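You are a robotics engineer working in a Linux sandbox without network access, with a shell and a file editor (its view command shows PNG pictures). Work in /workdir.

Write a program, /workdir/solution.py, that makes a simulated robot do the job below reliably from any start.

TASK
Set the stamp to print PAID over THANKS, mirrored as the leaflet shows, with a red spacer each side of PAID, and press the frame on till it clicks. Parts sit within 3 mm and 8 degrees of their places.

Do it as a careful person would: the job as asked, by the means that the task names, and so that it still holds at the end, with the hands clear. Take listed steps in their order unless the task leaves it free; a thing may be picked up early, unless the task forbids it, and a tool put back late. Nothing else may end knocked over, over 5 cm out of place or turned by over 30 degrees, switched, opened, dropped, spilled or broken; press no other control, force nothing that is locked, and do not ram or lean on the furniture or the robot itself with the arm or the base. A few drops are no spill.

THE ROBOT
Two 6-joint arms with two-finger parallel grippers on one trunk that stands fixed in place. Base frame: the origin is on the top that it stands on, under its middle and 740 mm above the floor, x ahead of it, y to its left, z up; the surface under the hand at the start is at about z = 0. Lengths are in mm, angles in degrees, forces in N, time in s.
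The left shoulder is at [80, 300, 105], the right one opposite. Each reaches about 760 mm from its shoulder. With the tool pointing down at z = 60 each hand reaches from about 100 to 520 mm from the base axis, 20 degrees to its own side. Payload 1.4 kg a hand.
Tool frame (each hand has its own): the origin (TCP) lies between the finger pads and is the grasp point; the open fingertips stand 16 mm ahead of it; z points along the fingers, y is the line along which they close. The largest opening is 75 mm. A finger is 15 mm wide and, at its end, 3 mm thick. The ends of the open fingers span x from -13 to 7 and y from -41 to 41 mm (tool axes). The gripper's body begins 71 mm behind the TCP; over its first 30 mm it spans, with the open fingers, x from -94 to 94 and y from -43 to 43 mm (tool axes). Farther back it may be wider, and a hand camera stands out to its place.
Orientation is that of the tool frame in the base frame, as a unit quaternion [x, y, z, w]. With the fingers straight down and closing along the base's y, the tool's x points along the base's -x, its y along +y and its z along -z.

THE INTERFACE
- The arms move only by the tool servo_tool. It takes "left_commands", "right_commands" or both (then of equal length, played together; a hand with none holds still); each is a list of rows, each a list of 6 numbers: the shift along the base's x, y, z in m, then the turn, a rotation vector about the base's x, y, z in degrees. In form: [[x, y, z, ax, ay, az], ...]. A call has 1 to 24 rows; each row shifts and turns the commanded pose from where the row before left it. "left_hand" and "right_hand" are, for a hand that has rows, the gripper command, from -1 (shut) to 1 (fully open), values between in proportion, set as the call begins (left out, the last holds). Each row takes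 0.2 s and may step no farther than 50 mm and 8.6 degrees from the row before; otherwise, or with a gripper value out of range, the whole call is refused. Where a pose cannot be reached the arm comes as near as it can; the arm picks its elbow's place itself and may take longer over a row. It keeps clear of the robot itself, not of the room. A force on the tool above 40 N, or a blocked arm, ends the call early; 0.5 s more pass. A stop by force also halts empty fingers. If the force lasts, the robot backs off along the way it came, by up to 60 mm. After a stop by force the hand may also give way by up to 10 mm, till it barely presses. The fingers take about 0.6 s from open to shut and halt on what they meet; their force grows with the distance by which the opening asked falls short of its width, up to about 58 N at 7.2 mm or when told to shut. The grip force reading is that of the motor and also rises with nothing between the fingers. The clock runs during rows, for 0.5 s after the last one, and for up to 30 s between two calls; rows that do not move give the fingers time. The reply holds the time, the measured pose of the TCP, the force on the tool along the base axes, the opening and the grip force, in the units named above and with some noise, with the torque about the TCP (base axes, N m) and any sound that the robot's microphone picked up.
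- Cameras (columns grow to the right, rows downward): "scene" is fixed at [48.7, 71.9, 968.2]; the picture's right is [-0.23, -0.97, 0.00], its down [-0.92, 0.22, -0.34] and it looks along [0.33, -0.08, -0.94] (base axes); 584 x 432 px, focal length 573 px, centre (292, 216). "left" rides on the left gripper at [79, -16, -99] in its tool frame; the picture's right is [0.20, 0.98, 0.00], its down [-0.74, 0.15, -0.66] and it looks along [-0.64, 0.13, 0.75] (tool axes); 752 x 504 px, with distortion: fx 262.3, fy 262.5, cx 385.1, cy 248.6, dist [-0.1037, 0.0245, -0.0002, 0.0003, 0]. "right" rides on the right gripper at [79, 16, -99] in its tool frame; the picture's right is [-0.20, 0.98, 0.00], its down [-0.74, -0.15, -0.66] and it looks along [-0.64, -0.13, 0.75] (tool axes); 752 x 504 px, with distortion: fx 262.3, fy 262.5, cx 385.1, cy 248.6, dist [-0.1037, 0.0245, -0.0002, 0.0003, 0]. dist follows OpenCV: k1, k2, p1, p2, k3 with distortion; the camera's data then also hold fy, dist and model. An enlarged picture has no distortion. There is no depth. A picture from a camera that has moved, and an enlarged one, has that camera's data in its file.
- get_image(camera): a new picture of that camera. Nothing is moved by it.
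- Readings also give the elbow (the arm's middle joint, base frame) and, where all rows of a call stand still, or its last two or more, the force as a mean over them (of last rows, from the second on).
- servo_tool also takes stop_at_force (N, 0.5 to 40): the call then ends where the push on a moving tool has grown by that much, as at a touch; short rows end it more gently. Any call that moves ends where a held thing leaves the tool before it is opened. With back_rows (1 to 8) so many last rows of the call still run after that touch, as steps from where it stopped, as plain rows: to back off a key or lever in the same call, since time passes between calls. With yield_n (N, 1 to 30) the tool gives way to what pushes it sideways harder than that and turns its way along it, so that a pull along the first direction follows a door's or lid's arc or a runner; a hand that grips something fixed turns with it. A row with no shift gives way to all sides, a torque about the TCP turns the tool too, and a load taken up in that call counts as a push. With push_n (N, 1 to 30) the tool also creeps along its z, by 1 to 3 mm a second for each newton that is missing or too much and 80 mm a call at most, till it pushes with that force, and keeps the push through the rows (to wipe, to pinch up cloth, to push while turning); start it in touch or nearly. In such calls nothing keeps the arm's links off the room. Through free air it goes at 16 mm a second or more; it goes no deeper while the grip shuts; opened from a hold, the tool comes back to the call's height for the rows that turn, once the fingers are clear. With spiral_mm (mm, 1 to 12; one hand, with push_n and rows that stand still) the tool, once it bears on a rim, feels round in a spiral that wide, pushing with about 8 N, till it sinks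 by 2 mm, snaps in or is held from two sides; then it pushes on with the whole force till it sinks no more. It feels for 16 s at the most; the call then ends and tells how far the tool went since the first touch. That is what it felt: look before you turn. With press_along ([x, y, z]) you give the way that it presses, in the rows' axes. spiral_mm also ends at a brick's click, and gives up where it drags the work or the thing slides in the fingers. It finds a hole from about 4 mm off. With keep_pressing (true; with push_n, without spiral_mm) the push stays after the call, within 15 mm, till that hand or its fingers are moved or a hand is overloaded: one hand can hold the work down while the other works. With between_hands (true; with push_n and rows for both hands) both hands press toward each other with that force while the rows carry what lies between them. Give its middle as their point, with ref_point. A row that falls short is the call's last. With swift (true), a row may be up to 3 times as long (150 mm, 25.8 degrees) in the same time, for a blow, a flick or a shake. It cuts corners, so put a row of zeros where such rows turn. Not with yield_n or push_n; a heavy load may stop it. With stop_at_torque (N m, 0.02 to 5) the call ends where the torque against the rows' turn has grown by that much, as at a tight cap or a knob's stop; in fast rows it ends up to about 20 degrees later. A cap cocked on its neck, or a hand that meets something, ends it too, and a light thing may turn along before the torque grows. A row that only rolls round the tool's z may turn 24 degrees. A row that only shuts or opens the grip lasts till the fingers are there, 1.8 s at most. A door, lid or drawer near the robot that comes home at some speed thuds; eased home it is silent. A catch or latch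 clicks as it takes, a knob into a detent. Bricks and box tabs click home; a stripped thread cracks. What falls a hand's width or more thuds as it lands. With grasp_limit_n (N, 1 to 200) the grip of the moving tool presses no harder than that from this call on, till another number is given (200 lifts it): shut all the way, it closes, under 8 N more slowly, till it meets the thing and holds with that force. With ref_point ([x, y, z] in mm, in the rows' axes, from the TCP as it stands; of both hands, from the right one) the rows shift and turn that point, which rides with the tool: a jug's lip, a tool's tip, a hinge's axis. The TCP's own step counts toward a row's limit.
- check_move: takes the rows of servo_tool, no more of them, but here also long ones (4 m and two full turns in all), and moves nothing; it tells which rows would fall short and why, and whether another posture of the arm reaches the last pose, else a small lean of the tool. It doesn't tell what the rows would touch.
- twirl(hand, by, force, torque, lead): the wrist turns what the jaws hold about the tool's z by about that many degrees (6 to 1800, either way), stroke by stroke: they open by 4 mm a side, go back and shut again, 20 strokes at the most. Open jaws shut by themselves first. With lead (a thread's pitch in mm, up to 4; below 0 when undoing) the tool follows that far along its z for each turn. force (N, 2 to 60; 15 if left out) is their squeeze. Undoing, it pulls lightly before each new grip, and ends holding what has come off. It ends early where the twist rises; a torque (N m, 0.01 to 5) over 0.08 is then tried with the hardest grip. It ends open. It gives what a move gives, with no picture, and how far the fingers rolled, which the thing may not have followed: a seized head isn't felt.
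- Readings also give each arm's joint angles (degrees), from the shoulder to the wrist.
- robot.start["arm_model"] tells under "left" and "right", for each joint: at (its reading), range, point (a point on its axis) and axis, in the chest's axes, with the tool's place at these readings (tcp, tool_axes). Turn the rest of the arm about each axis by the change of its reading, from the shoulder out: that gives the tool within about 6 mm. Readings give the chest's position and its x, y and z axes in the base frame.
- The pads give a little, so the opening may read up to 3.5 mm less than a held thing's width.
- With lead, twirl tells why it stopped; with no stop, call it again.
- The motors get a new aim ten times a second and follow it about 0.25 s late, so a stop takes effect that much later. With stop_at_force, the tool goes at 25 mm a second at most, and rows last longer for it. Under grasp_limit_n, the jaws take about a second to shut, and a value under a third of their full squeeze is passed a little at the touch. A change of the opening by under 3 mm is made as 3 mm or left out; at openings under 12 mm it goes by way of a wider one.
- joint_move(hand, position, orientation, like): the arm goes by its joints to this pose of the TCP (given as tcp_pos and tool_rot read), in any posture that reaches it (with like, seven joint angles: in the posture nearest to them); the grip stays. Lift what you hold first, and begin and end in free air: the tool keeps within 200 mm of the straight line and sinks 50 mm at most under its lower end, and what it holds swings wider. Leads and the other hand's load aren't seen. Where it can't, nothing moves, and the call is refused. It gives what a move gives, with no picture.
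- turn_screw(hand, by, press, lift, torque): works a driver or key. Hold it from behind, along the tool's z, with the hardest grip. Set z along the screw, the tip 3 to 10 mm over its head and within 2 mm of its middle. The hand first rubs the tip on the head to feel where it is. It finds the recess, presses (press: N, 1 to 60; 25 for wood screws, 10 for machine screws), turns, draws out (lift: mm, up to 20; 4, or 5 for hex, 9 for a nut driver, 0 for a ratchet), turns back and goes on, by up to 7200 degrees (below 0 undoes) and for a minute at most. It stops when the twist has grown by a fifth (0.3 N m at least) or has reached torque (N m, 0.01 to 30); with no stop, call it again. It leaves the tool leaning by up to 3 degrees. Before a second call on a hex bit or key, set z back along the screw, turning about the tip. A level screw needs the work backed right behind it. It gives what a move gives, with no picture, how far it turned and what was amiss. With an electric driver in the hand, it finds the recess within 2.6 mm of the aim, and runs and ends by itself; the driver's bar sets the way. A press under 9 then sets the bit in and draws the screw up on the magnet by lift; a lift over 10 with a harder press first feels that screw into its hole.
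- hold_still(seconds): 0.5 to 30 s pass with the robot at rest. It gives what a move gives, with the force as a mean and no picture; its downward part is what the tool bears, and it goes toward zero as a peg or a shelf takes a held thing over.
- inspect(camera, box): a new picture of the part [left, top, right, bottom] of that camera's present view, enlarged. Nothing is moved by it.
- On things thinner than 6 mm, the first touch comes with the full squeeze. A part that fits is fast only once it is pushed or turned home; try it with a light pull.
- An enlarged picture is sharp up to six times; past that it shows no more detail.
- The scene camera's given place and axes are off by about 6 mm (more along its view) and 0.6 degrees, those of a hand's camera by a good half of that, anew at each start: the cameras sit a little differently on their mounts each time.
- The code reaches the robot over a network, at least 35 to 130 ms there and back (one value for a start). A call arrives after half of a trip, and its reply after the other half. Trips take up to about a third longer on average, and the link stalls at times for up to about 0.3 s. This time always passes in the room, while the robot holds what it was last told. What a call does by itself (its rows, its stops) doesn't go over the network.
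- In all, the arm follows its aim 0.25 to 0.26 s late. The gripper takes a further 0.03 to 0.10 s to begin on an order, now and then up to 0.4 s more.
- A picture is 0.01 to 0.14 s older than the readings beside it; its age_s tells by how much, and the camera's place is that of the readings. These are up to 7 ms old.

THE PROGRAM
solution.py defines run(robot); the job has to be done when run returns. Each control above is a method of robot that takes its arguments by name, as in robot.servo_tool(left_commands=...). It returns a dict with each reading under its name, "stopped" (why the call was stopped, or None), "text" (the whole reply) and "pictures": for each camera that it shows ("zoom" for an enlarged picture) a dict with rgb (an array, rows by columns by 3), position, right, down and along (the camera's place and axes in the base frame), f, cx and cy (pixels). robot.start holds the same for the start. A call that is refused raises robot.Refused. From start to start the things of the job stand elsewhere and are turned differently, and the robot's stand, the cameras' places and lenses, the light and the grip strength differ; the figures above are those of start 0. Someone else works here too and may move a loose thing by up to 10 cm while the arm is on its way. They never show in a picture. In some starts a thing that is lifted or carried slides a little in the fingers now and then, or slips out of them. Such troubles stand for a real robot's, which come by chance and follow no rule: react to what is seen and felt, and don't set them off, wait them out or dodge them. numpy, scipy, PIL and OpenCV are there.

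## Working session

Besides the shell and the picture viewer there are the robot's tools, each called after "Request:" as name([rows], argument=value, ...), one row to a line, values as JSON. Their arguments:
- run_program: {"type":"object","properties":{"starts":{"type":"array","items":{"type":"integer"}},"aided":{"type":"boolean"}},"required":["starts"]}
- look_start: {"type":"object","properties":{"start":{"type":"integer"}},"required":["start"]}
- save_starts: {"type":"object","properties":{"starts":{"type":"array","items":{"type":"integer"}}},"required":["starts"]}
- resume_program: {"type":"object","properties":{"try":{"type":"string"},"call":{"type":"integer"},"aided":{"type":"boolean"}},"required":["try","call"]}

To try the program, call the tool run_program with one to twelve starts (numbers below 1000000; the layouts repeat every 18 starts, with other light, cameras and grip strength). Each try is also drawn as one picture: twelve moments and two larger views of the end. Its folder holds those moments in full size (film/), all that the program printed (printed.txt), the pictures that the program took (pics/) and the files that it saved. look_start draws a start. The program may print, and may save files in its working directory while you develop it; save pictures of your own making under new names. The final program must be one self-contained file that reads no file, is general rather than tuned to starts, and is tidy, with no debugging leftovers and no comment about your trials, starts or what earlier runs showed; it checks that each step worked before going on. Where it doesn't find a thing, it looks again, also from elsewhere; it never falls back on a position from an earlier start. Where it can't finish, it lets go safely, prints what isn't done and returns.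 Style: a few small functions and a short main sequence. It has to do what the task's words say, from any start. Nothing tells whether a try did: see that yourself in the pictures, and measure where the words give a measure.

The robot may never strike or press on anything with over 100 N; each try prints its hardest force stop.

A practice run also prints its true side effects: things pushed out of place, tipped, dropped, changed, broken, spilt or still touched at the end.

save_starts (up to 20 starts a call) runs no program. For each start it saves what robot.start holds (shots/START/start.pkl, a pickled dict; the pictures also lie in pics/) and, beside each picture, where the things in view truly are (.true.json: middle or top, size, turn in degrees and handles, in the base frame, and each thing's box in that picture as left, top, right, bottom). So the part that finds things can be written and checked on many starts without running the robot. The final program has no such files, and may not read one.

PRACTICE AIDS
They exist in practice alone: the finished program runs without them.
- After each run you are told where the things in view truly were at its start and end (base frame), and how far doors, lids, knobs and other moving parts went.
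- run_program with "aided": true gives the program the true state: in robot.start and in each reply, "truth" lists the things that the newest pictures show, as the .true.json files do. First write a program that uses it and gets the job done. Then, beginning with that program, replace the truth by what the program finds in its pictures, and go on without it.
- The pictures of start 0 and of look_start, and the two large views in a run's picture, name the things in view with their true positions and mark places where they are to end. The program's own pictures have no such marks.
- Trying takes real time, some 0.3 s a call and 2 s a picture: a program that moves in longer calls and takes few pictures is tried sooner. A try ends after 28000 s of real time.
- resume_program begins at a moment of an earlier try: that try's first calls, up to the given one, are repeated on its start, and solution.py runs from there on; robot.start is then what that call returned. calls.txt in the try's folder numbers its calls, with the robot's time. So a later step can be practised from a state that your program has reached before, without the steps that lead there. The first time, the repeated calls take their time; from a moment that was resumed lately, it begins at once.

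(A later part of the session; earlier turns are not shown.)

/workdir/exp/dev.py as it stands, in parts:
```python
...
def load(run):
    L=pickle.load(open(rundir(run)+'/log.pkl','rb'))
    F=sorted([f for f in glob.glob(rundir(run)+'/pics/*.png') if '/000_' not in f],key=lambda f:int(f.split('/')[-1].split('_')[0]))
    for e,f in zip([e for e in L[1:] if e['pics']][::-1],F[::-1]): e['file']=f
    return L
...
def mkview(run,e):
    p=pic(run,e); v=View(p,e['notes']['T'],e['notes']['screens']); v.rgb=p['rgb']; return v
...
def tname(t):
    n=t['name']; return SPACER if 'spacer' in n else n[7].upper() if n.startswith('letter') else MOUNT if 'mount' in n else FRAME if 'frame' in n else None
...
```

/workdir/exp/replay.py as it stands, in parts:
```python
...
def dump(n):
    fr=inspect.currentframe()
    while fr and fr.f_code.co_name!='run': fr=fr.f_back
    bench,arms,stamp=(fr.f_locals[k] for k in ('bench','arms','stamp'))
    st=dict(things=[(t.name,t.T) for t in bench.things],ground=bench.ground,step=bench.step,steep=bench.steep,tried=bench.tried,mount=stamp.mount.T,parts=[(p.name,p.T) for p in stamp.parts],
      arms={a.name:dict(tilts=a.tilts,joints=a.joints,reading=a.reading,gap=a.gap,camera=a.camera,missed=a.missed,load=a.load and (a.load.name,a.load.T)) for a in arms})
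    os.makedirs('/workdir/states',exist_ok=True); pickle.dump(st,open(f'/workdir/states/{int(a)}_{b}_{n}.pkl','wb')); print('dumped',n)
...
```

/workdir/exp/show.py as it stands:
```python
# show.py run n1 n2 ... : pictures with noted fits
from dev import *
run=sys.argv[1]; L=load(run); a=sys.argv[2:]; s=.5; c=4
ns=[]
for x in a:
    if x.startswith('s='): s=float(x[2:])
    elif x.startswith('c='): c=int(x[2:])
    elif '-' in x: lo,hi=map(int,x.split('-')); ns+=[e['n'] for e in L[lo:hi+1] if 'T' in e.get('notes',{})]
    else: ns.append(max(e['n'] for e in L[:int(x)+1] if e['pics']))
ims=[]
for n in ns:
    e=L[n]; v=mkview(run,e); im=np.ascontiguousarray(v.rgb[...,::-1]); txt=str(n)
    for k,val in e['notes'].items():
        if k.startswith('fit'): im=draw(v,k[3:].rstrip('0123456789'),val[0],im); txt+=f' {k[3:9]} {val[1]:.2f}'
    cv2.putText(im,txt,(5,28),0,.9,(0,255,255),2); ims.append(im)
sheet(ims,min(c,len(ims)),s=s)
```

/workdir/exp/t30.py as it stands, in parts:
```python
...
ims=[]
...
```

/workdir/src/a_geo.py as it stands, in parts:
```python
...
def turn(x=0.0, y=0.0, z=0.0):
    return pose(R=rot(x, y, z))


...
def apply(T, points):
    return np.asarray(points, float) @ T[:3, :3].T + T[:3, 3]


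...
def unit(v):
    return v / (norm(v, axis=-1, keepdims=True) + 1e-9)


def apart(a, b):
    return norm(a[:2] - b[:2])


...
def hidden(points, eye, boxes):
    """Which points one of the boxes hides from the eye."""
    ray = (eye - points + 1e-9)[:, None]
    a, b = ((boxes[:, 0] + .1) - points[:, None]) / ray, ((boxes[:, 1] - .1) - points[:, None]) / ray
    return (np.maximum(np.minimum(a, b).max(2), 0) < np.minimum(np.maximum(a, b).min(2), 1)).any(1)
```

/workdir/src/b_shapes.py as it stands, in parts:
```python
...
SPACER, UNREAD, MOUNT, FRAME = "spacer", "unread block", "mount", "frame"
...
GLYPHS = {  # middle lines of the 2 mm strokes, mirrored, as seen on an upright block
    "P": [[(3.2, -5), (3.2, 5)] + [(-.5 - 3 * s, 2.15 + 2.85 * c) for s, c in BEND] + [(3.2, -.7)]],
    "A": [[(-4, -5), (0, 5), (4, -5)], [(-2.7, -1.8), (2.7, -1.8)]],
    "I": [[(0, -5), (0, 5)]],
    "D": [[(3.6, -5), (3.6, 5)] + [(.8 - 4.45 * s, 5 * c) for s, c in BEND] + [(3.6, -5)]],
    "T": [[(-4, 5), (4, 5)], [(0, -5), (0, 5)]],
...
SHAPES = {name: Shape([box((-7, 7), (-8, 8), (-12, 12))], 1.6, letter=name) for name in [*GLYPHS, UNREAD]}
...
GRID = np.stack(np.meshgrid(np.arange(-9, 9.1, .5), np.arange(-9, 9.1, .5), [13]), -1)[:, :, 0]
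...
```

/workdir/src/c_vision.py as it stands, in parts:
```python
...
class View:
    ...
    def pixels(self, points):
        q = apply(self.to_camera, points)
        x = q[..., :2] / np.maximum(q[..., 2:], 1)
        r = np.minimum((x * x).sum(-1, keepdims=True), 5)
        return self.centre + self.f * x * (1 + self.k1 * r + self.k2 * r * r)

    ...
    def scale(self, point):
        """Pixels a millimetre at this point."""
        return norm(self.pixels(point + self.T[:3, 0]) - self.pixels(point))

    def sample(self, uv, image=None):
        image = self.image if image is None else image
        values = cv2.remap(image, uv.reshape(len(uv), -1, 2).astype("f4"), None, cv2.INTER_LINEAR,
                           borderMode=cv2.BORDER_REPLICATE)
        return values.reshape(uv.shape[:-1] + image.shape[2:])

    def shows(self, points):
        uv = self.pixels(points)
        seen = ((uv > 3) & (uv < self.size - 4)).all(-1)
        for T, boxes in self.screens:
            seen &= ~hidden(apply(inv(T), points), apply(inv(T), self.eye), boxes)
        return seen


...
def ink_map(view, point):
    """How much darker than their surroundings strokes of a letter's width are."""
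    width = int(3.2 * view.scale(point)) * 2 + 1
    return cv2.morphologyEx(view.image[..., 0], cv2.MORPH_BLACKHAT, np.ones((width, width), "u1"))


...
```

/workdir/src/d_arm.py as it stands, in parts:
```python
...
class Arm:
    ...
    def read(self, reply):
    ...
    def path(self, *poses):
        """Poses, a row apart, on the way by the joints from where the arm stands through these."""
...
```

View /workdir/pics/m.png

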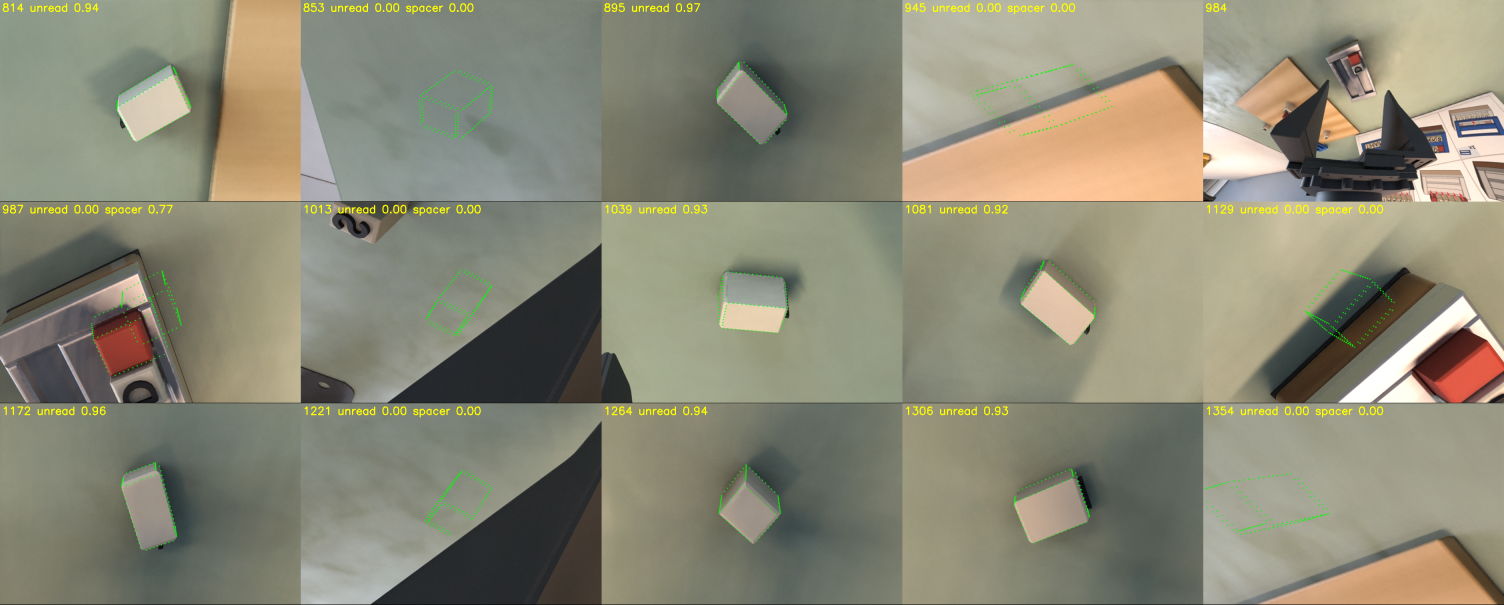

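```bash
cd /workdir/exp; cat > t40.py <<'E'
from dev import *
import re
out=[]
for d in sorted(glob.glob('/workdir/runs/02[3-6]_start*')):
    run='%d:%s'%(int(d.split('/')[-1][:3]),d.split('start')[1])
    if run=='26:68' or not os.path.exists(d+'/log.pkl'): continue
    L=load(run)
    for e in L:
        nt=e.get('notes',{})
        if 'spot' not in nt or 'file' not in e: continue
        fs=[v for k,v in nt.items() if k.startswith('fitunread') and v[1]>.8 and abs(v[0][2,2])<.3]
        if not fs: continue
        T=fs[-1][0]; v=mkview(run,e); ink=ink_map(v,nt['spot'][1]); toward=(v.eye-T[:3,3])@T[:3,2]>0
        N=T if toward else T@turn(x=180); eye=unit(apply(inv(N),v.eye))
        tr=min((t for t in e.get('truth') or [] if tname(t) in GLYPHS),key=lambda t:apart(np.array(t['centre']),T[:3,3]),default=None)
        if tr is None or tr.get('tilt',0)<45: continue
        f=[]
        for M in (N,N@turn(x=180)):
            P=np.vstack([(GRID[8:-8,8:-8]+[0,0,dz]).reshape(-1,3) for dz in (0,1)])
            P=P[~hidden(P,apply(inv(M),v.eye),SHAPES[UNREAD].boxes)]
            s=v.sample(v.pixels(apply(M,P))[:,None],ink).ravel() if len(P)>5 else np.zeros(1)
            f+=[np.percentile(s,95),len(P)]
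        old=np.percentile(v.sample(v.pixels(apply(N,GRID[10:-10,10:-10])),ink),85)
        c=v.pixels(T[:3,3]); h=24*v.scale(T[:3,3]); k=80/h; A=np.array([[k,0,80-k*c[0]],[0,k,80-k*c[1]]])
        im=cv2.warpAffine(np.ascontiguousarray(v.rgb[...,::-1]),A,(160,160)); p=(v.pixels(apply(N,(0,0,20)))-c)*k+80; cv2.circle(im,tuple(int(x) for x in p),3,(0,255,0),-1)
        out.append((run,e['n'],tname(tr),toward,eye[2],old,*f,im))
pickle.dump(out,open('/tmp/t40.pkl','wb')); print(len(out))
E
time python t40.py; python - <<'E'
import pickle,numpy as np,cv2
O=pickle.load(open('/tmp/t40.pkl','rb'))
print(np.histogram([o[5] for o in O],np.arange(0,1.6,.1))[0]); print(np.histogram([o[6] for o in O],np.arange(0,1.6,.1))[0]); print(np.histogram([o[8] for o in O],np.arange(0,1.6,.1))[0])
A=[o for o in O if (.12<o[6]<.7 or .15<o[5]<.45 or (o[5]>.3)!=(o[6]>.4) or min(o[6],o[8])>.3)]; print(len(A))
A.sort(key=lambda o:o[6]); ims=[]
for o in A[:60]:
    im=o[-1].copy(); cv2.putText(im,'%s %.2f e%.2f'%(o[2],o[5],o[4]),(2,14),0,.5,(0,255,255),1); cv2.putText(im,'n%.2f f%.2f'%(o[6],o[8]),(2,154),0,.5,(0,255,255),1); ims.append(im)
while len(ims)%10: ims.append(ims[0]*0)
cv2.imwrite('/workdir/pics/m.png',np.vstack([np.hstack(ims[i:i+10]) for i in range(0,len(ims),10)]))
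E
```

```text
397
[21 36 55 39 26 20  5 14  7 15 20 29 26 31 22]
[10 31 48 40 29 20 12  7 14  5 18 27 18 36 26]
[76 48 33 27 16 10  7 16 10 15 25 27 18 19 21]
285
real	0m25.593s
user	0m20.283s
sys	0m1.198s
```

View /workdir/pics/m.png

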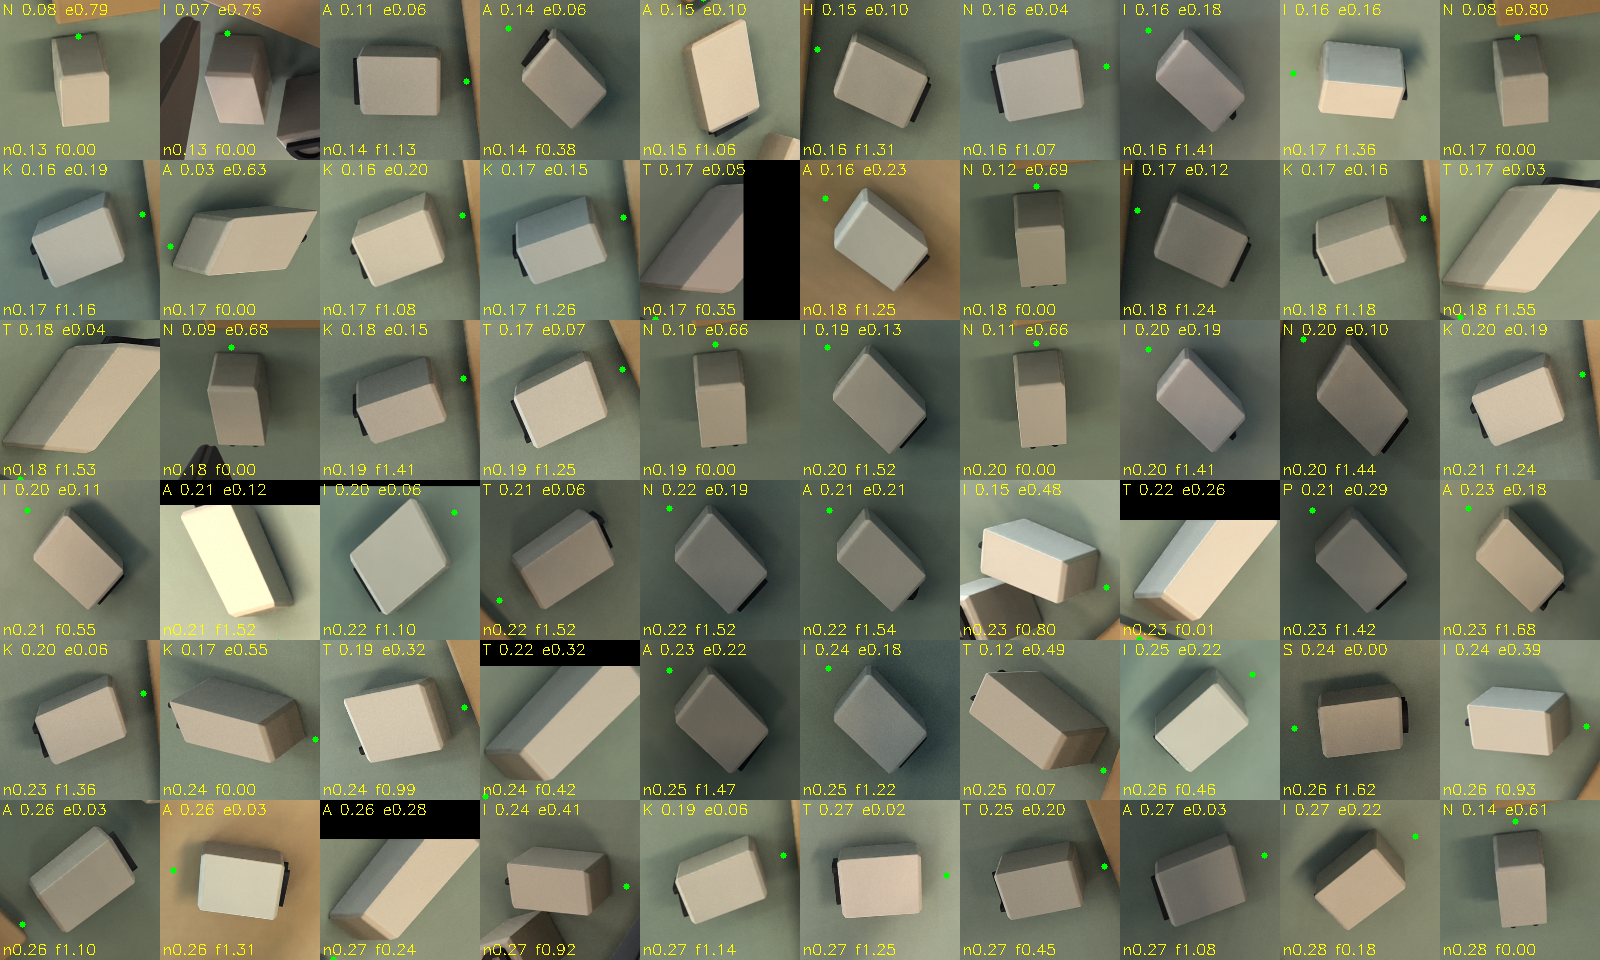

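```bash
cd /workdir/exp; python - <<'E'
import pickle,numpy as np,cv2
O=pickle.load(open('/tmp/t40.pkl','rb'))
A=[o for o in O if .42<o[6]<1.02]; print(len(A))
A.sort(key=lambda o:o[6]); ims=[]
for o in A[-70:]:
    im=o[-1].copy(); cv2.putText(im,'%s %.2f e%.2f'%(o[2],o[5],o[4]),(2,14),0,.5,(0,255,255),1); cv2.putText(im,'n%.2f f%.2f'%(o[6],o[8]),(2,154),0,.5,(0,255,255),1); ims.append(im)
while len(ims)%10: ims.append(ims[0]*0)
cv2.imwrite('/workdir/pics/m.png',np.vstack([np.hstack(ims[i:i+10]) for i in range(0,len(ims),10)]))
E
```

```text
83
```

View /workdir/pics/m.png

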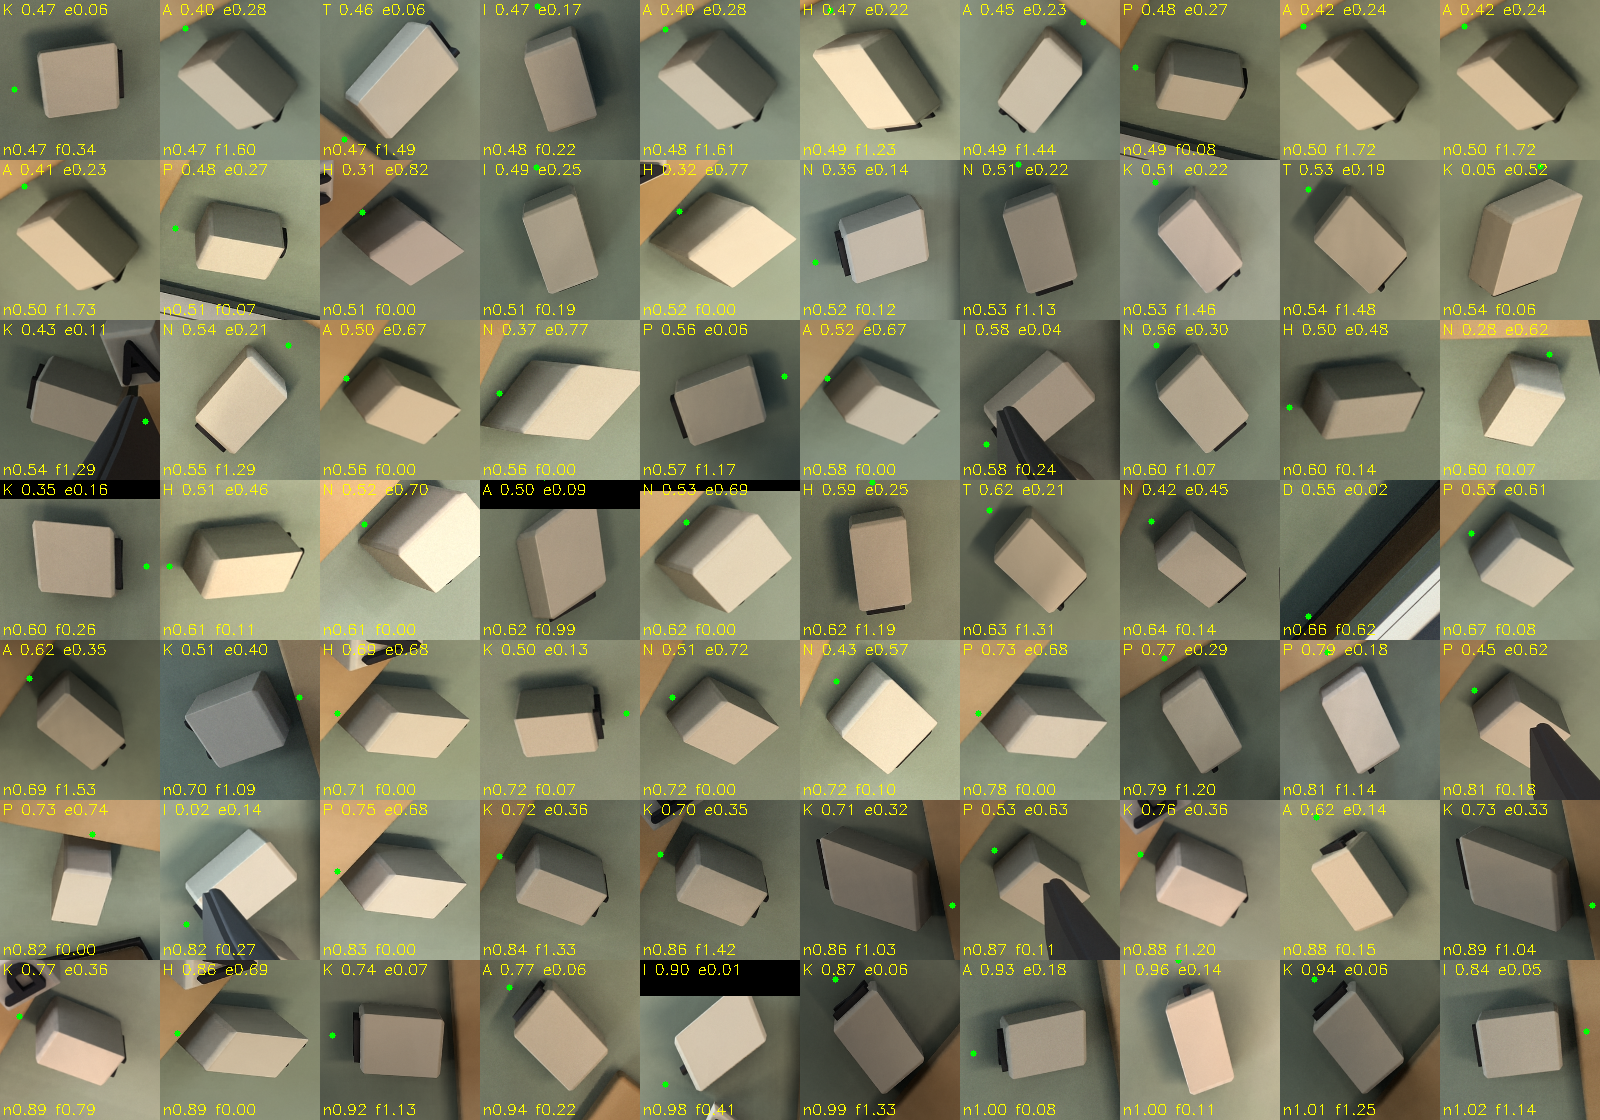

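```bash
cd /workdir/exp; python - <<'E'
import re
s=open('t40.py').read()
s=s.replace("s=v.sample(v.pixels(apply(M,P))[:,None],ink).ravel() if len(P)>5 else np.zeros(1)\n            f+=[np.percentile(s,95),len(P)]",
"W=apply(M,P); W=W[v.shows(W)] if len(P)>5 else W; s=v.sample(v.pixels(W)[:,None])[...,0].ravel() if len(W)>5 else np.array([9.])\n            f+=[ref-np.percentile(s,5),len(P)]")
s=s.replace("        f=[]\n","        f=[]; ref=np.percentile(v.sample(v.pixels(apply(T,SHAPES[UNREAD].points*.6))[:,None])[...,0],75)\n").replace("for dz in (0,1)])","for dz in (0,1)])").replace("GRID[8:-8,8:-8]","GRID[6:-6,8:-8]")
open('t40.py','w').write(s)
E
python t40.py; cat > t41.py <<'E'
import pickle,numpy as np,cv2,sys
O=pickle.load(open('/tmp/t40.pkl','rb'))
print(np.histogram([o[6] for o in O],np.arange(0,2.2,.1))[0]); print(np.histogram([o[8] for o in O],np.arange(0,2.2,.1))[0])
A=[o for o in O if eval(sys.argv[1])]; print(len(A))
A.sort(key=lambda o:o[6]); ims=[]
for o in A[:70]:
    im=o[-1].copy(); cv2.putText(im,'%s %.2f e%.2f'%(o[2],o[5],o[4]),(2,14),0,.5,(0,255,255),1); cv2.putText(im,'n%.2f f%.2f'%(o[6],o[8]),(2,154),0,.5,(0,255,255),1); ims.append(im)
while len(ims)%10: ims.append(ims[0]*0)
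cv2.imwrite('/workdir/pics/m.png',np.vstack([np.hstack(ims[i:i+10]) for i in range(0,len(ims),10)]))
E
python t41.py "o[6]>o[8] and o[4]<.45 and .5<o[6]"
```

```text
397
[ 3  0  0  1 14  5 27 34 35 23 25 10 14 21 17 22 27 27  9 12 24]
[ 0  0 28 28 20 28 23 17 24 22 16 11 18 17 23 22 21 14 13 14  4]
203
```

View /workdir/pics/m.png

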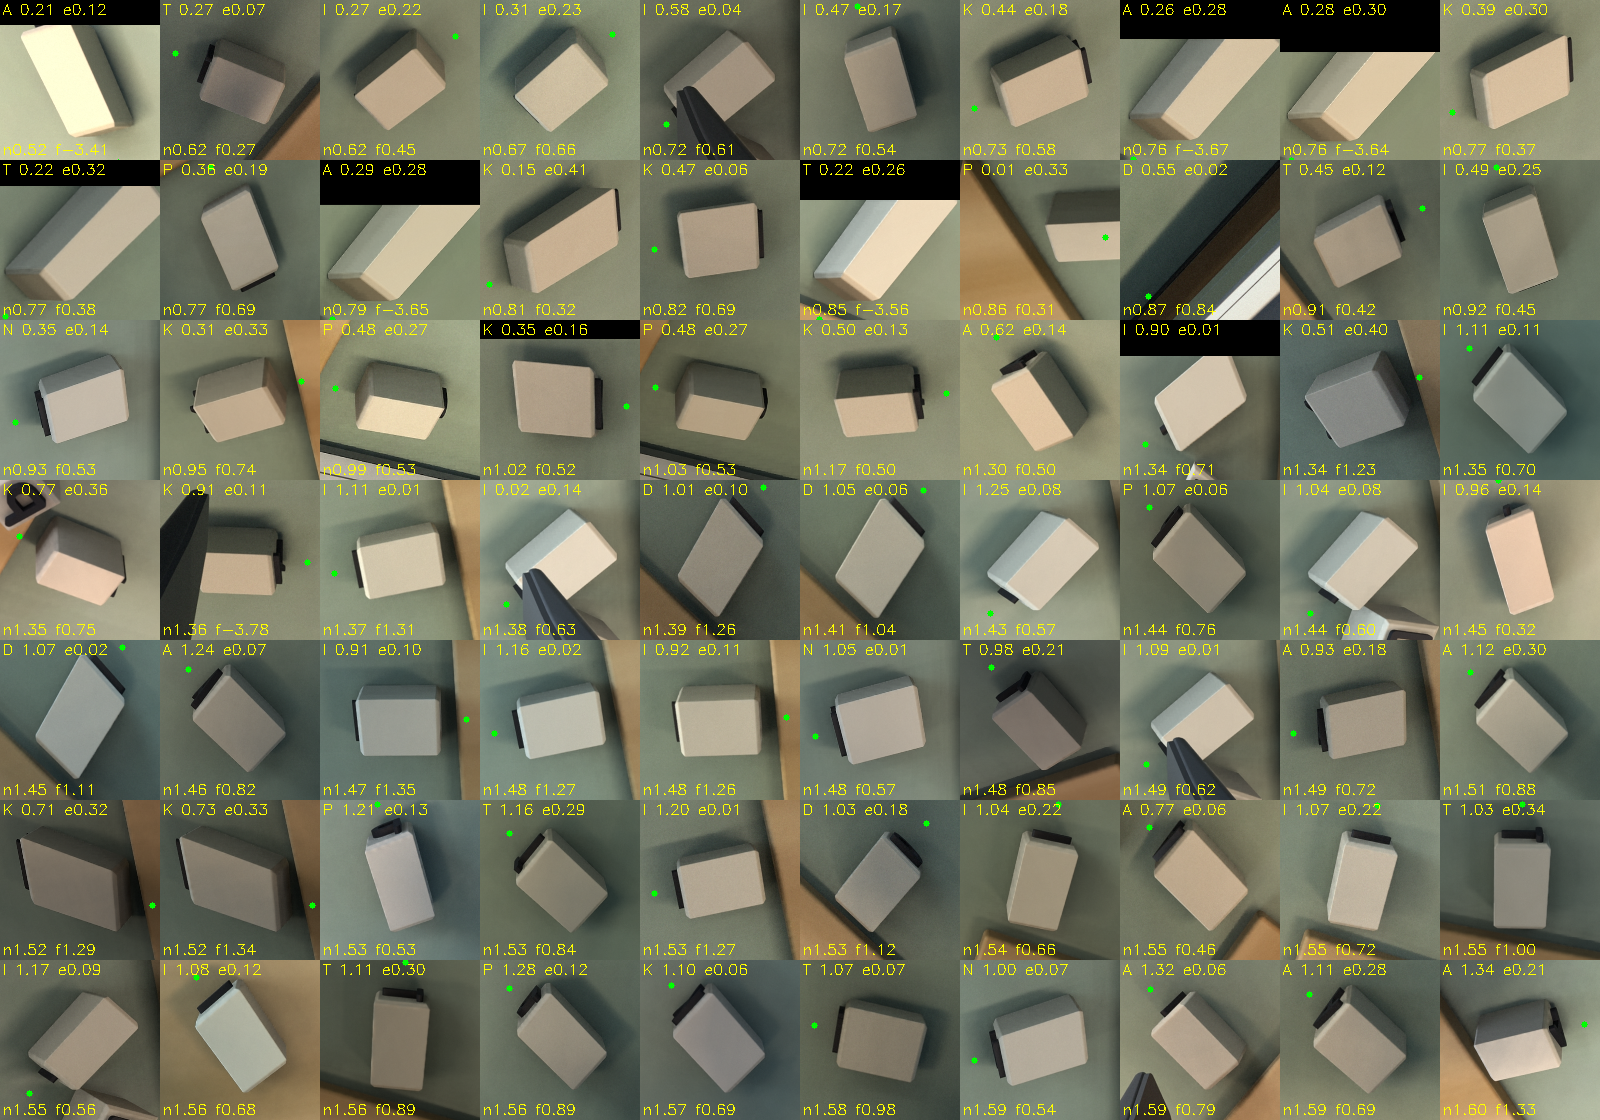

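```bash
cd /workdir/exp; python - <<'E'
s=open('t40.py').read()
a=s.index("            P=np.vstack"); b=s.index("        old=")
s=s[:a]+"""            W=apply(M,np.vstack([(GRID[6:-6:,8:-8]+[0,0,dz]).reshape(-1,3) for dz in (-2.5,-1,.5)]))
            W=W[v.shows(W)]; s=v.sample(v.pixels(W)[:,None])[...,0].ravel() if len(W)>5 else np.array([9.])
            f+=[ref-np.percentile(s,2),0]
"""+s[b:]
open('t40.py','w').write(s)
E
python t40.py; python t41.py "(abs(o[6]-o[8])<.3 or o[6]>o[8] and (o[6]<1.4 or o[4]>.4))"
```

```text
397
[ 3  0  0  1 13  5 20 44 25 26 24 12 12 22 14 18 29 17 17 16 20]
[12  1 20 17 25 30 30 24 44 22 12 14 21 22 22 27 11 15  6 11  5]
115
```

View /workdir/pics/m.png

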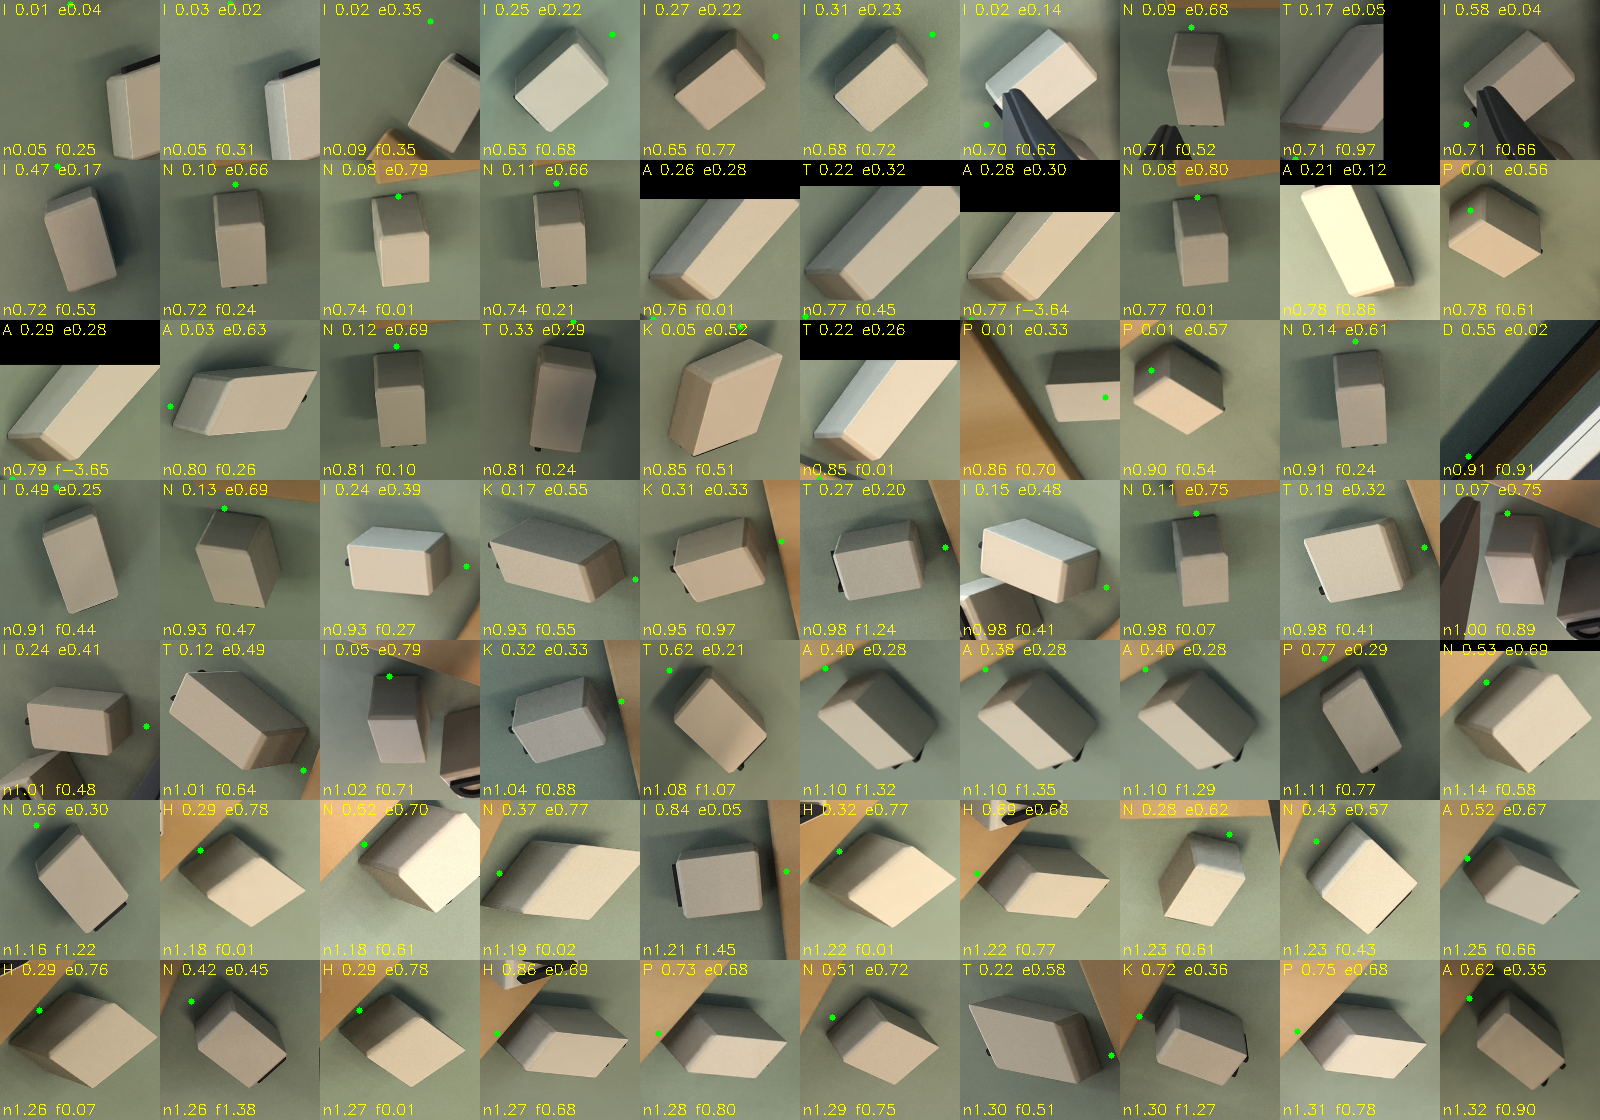

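```bash
cd /workdir/exp; python t41.py "o[6]>1.32 and (o[6]<1.6 or abs(o[6]-o[8])<.3 or o[4]>.4)"
```

```text
[ 3  0  0  1 13  5 20 44 25 26 24 12 12 22 14 18 29 17 17 16 20]
[12  1 20 17 25 30 30 24 44 22 12 14 21 22 22 27 11 15  6 11  5]
66
```

View /workdir/pics/m.png

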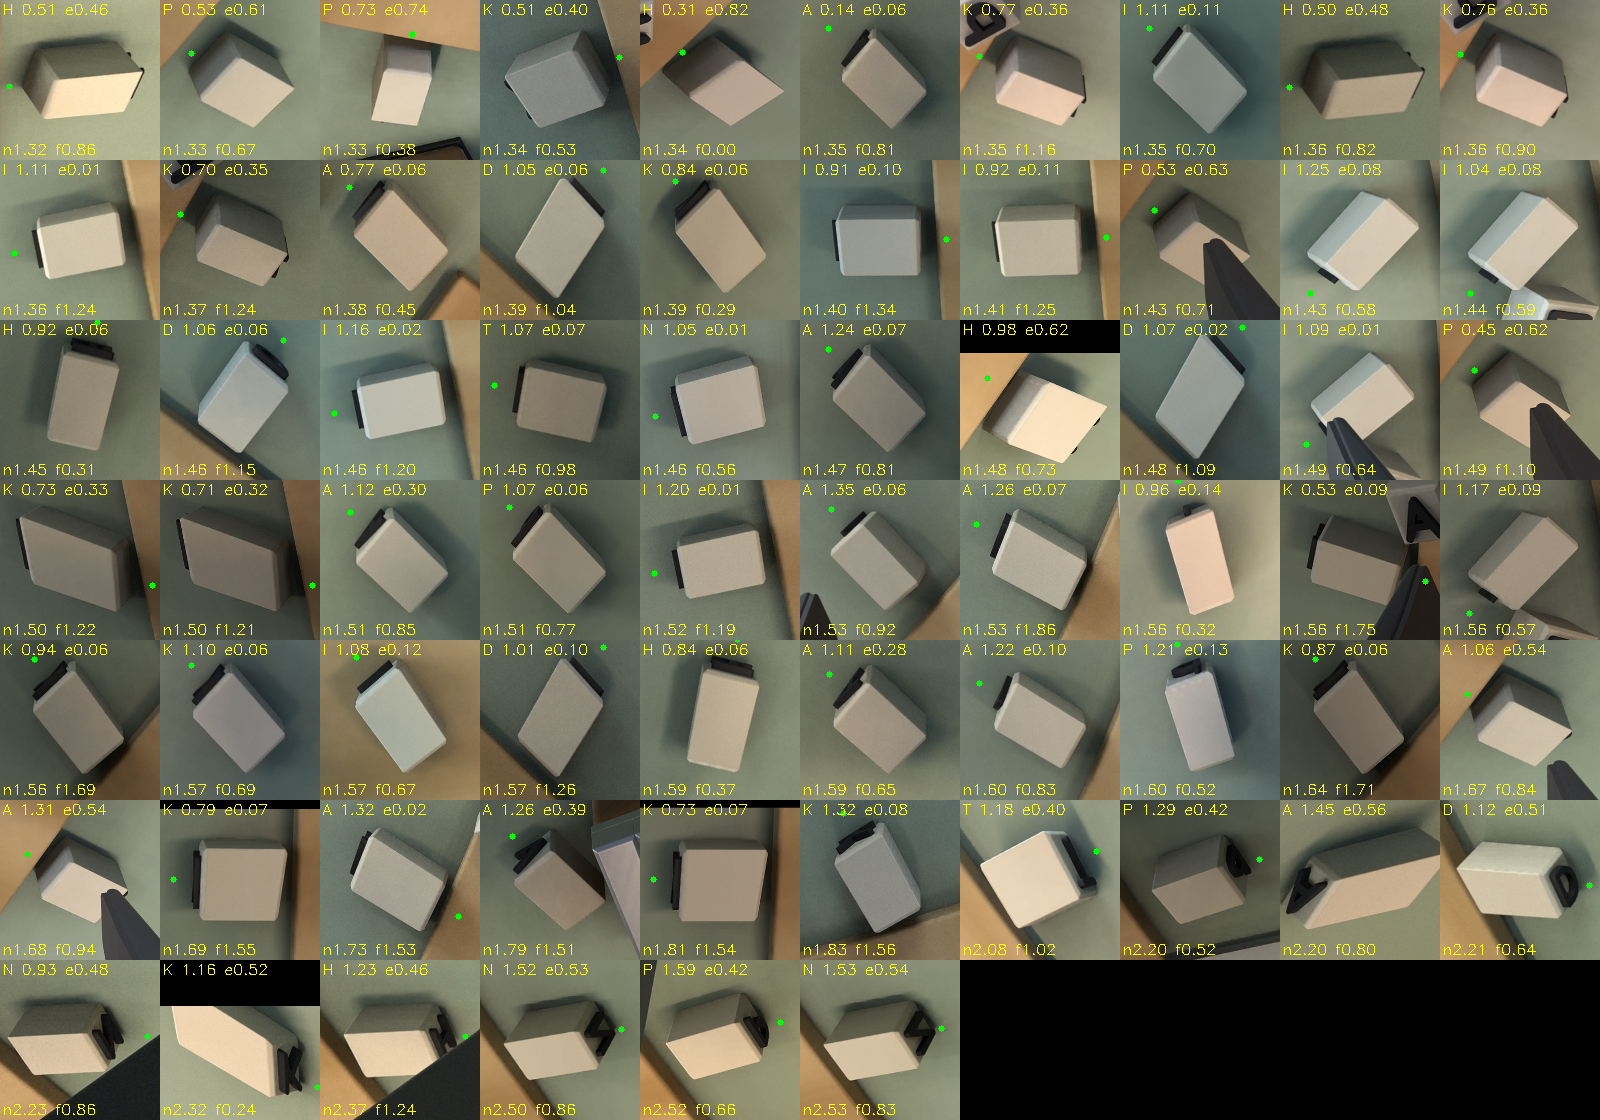

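```bash
cd /workdir/exp; awk '$1>=2268' ../runs/026_start67/dbg.txt | grep -v find | cut -c1-140; python show.py 26:67 2288 2290 2299 2304 2368 2392 s=.6 c=3; grep -h "follow failed" ../runs/02[4-6]*/dbg.txt | awk '{print $4,$5,$6}' | sort | uniq -c | sort -k2 | tr '\n' ';'
```

```text
2268 take left frame 130.8  -0.4   7.3 | 1.0
2280 grip   1.0  -0.7   1.3   0.2   0.5  -0.2 |
2283 load frame   2.8   0.4  12.4 |   0.4  -1.8  -0.1  -1.2   0.5   0.1 | 0.79 57.0 
2287 load frame   3.0   0.1  12.2 |  -0.1  -0.2   0.4  -0.1   0.1  -0.0 | 0.76 57.0 
2290 follow failed mount 0.41
2290 SETBACK the mount is not where it was
2295 load frame   2.9   0.2  12.2 |   0.1   0.2  -0.0   0.2  -0.1   0.1 | 0.78 57.0 
2299 load frame   3.0   0.2  12.3 |   0.1  -0.1  -0.1  -0.2  -0.0  -0.0 | 0.75 57.0 
2302 align -11.3   6.8   9.5  -0.4   0.5   0.7 |  -2.4   2.2  -0.7 |
2304 follow failed mount 0.4
2304 SETBACK the mount is not where it was
2311 load frame   2.9   0.2  12.2 |   0.0   0.0   0.1   0.2  -0.0   0.1 | 0.78 57.0 
2318 load frame   2.9   0.2  12.4 |   0.0   0.0  -0.3  -0.4  -0.1  -0.1 | 0.74 57.0 
2348 take left frame 273.1 350.4   5.5 | 1.0
2359 grip   0.7   0.5   0.8  -0.1   0.3  -0.1 |
2362 load frame   2.3   0.2  12.9 |  -0.1   0.1  -0.6   0.2  -0.4  -0.0 | 0.74 57.0 
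2366 load frame   2.3   0.2  12.9 |   0.0   0.0   0.4   0.4  -0.0  -0.0 | 0.76 57.0 
2369 align   5.1   7.1  -1.2   0.6  -0.3  -0.1 |  -1.0   0.5  -0.4 |
2371 align   3.2   1.9  -2.0   0.1  -0.3   0.2 |   0.7   0.1   0.3 |
2373 align   1.2   0.4  -2.9  -0.1  -0.1   0.3 |  -1.5  -0.3  -0.2 |
2375 align  -0.2  -1.1   4.4   0.2  -0.7   0.0 |   0.5  -0.5   0.8 |
2377 align  -1.1  -1.6   1.2  -0.3  -0.5   0.0 |   0.9  -0.7   0.7 |
2379 align  -1.5  -1.2  -1.1   0.1  -0.2  -0.4 |  -1.4   1.3  -1.1 |
2381 align   0.1  -1.3  -0.8   0.0   0.1  -0.2 |  -2.7   2.1  -0.9 |
2383 align  -0.1  -0.7  -0.4   0.1   0.3  -0.1 |  -1.3  -0.8  -0.3 |
2385 align  -0.1  -0.7  -0.4   0.1   0.3  -0.1 |  -1.9   0.6  -1.2 |
2387 align  -0.0   0.2  -2.0  -0.0   0.1  -0.0 |   1.1  -1.9  -0.5 |
2387 cap  -0.4   0.2  18.0  -0.0   0.1  -0.0 |   1.1  -1.9  -0.5 |
2389 cap  -0.4   0.9  16.2   0.1  -0.1  -0.0 |  -0.8   0.0  -0.1 |
2391 cap  -0.1   0.9  13.5  -0.1  -0.2  -0.0 |   1.1  -0.8   1.3 |
2393 cap  -0.0   0.4   9.8  -0.7  -0.1  -0.0 |   0.7   0.8   0.3 |
2395 cap  -0.1   0.5   5.5  -0.7  -0.3   0.2 |  -1.7   0.8   0.4 |
2396 press 8   1.3  -0.1   0.3  -0.9  -0.6   0.2 |   0.4  -0.8   7.6 | 
2397 press 16   1.3  -0.3  -0.7  -1.2  -1.1   0.3 |   1.9  -0.8  17.0 | 
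2398 press 24   1.4  -0.2  -1.8  -1.5  -1.7   0.2 |   1.4  -0.5  23.1 | 
2399 press 30  -0.2   0.9  -4.2  -1.4  -1.7   0.2 |   0.5  -0.1  28.8 | 
2399 SETBACK the frame did not click
2406 load frame   2.4   0.2  12.4 |   0.1   0.1   0.6   0.5   1.7   0.1 | 0.79 57.0 
2410 load frame   2.4   0.2  12.4 |  -0.1   0.1   0.4  -0.2  -0.0  -0.2 | 0.76 57.0 
2413 align   3.7   4.7   1.2  -0.2  -0.4   0.6 |  -0.1   1.4  -1.5 |
2415 align   3.3   1.2  -0.3  -0.4  -0.8   0.4 |   0.0   0.8  -1.0 |
2417 align   1.3   0.5  -0.3  -0.5  -0.5   0.1 |  -1.1   0.1   0.5 |
2419 align   1.1  -0.3   0.9   0.5  -0.7   0.3 |   0.7   0.8   0.4 |
2421 align   0.3  -1.3   0.4   0.4  -0.5  -0.1 |  -0.4   0.2  -0.2 |
2423 align  -0.3  -1.4   0.2   0.3  -0.3  -0.1 |   0.1   0.9   0.6 |
2425 align  -0.0  -0.4  -0.0   0.2  -0.1   0.1 |   0.0  -0.2  -0.9 |
2425 cap  -0.5  -0.4  20.0   0.2  -0.1   0.1 |   0.0  -0.2  -0.9 |
2427 cap   0.5   0.6  17.2   0.3   0.0   0.1 |  -2.5   1.3  -0.5 |
2429 cap   0.3   0.6  12.6   0.1   0.2   0.0 |   1.8  -1.4   1.6 |
2431 cap   0.2   0.5   9.1  -0.1   0.1  -0.1 |  -0.4  -0.1   0.7 |
2433 cap  -0.8   0.3   5.0   0.1   0.1   0.2 |   1.2   0.6   1.0 |
2434 press 8   0.7  -0.2  -0.2  -0.1  -0.4   0.3 |   0.2  -0.2   7.9 | 
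2435 press 16   0.8   0.2  -1.6  -0.2  -0.8   0.3 |   1.8  -0.4  13.9 | snap
2440 closed   0.6  -0.0  -0.3   0.1   0.6   0.0 | 0.9305068653944086
      1 A 0.16 ;      1 A 0.21 ;      1 A 0.3 ;      1 D 0.21 ;      1 D 0.25 ;      1 D 0.65 ;      1 D 0.66 ;      1 I 0.65 ;      1 P 0.27 ;      1 T 0.36 ;      1 mount 0.4 ;      1 mount 0.41 ;      1 mount 0.43 ;      1 mount 0.44 ;      1 spacer 0.16 ;      1 unread block 0.0;      1 unread block 0.41;      1 unread block 0.5;      1 unread block 0.51;      2 unread block 0.53;      1 unread block 0.54;      1 unread block 0.56;      1 unread block 0.57;      1 unread block 0.62;      2 unread block 0.63;      3 unread block 0.64;      1 unread block 0.65;
```

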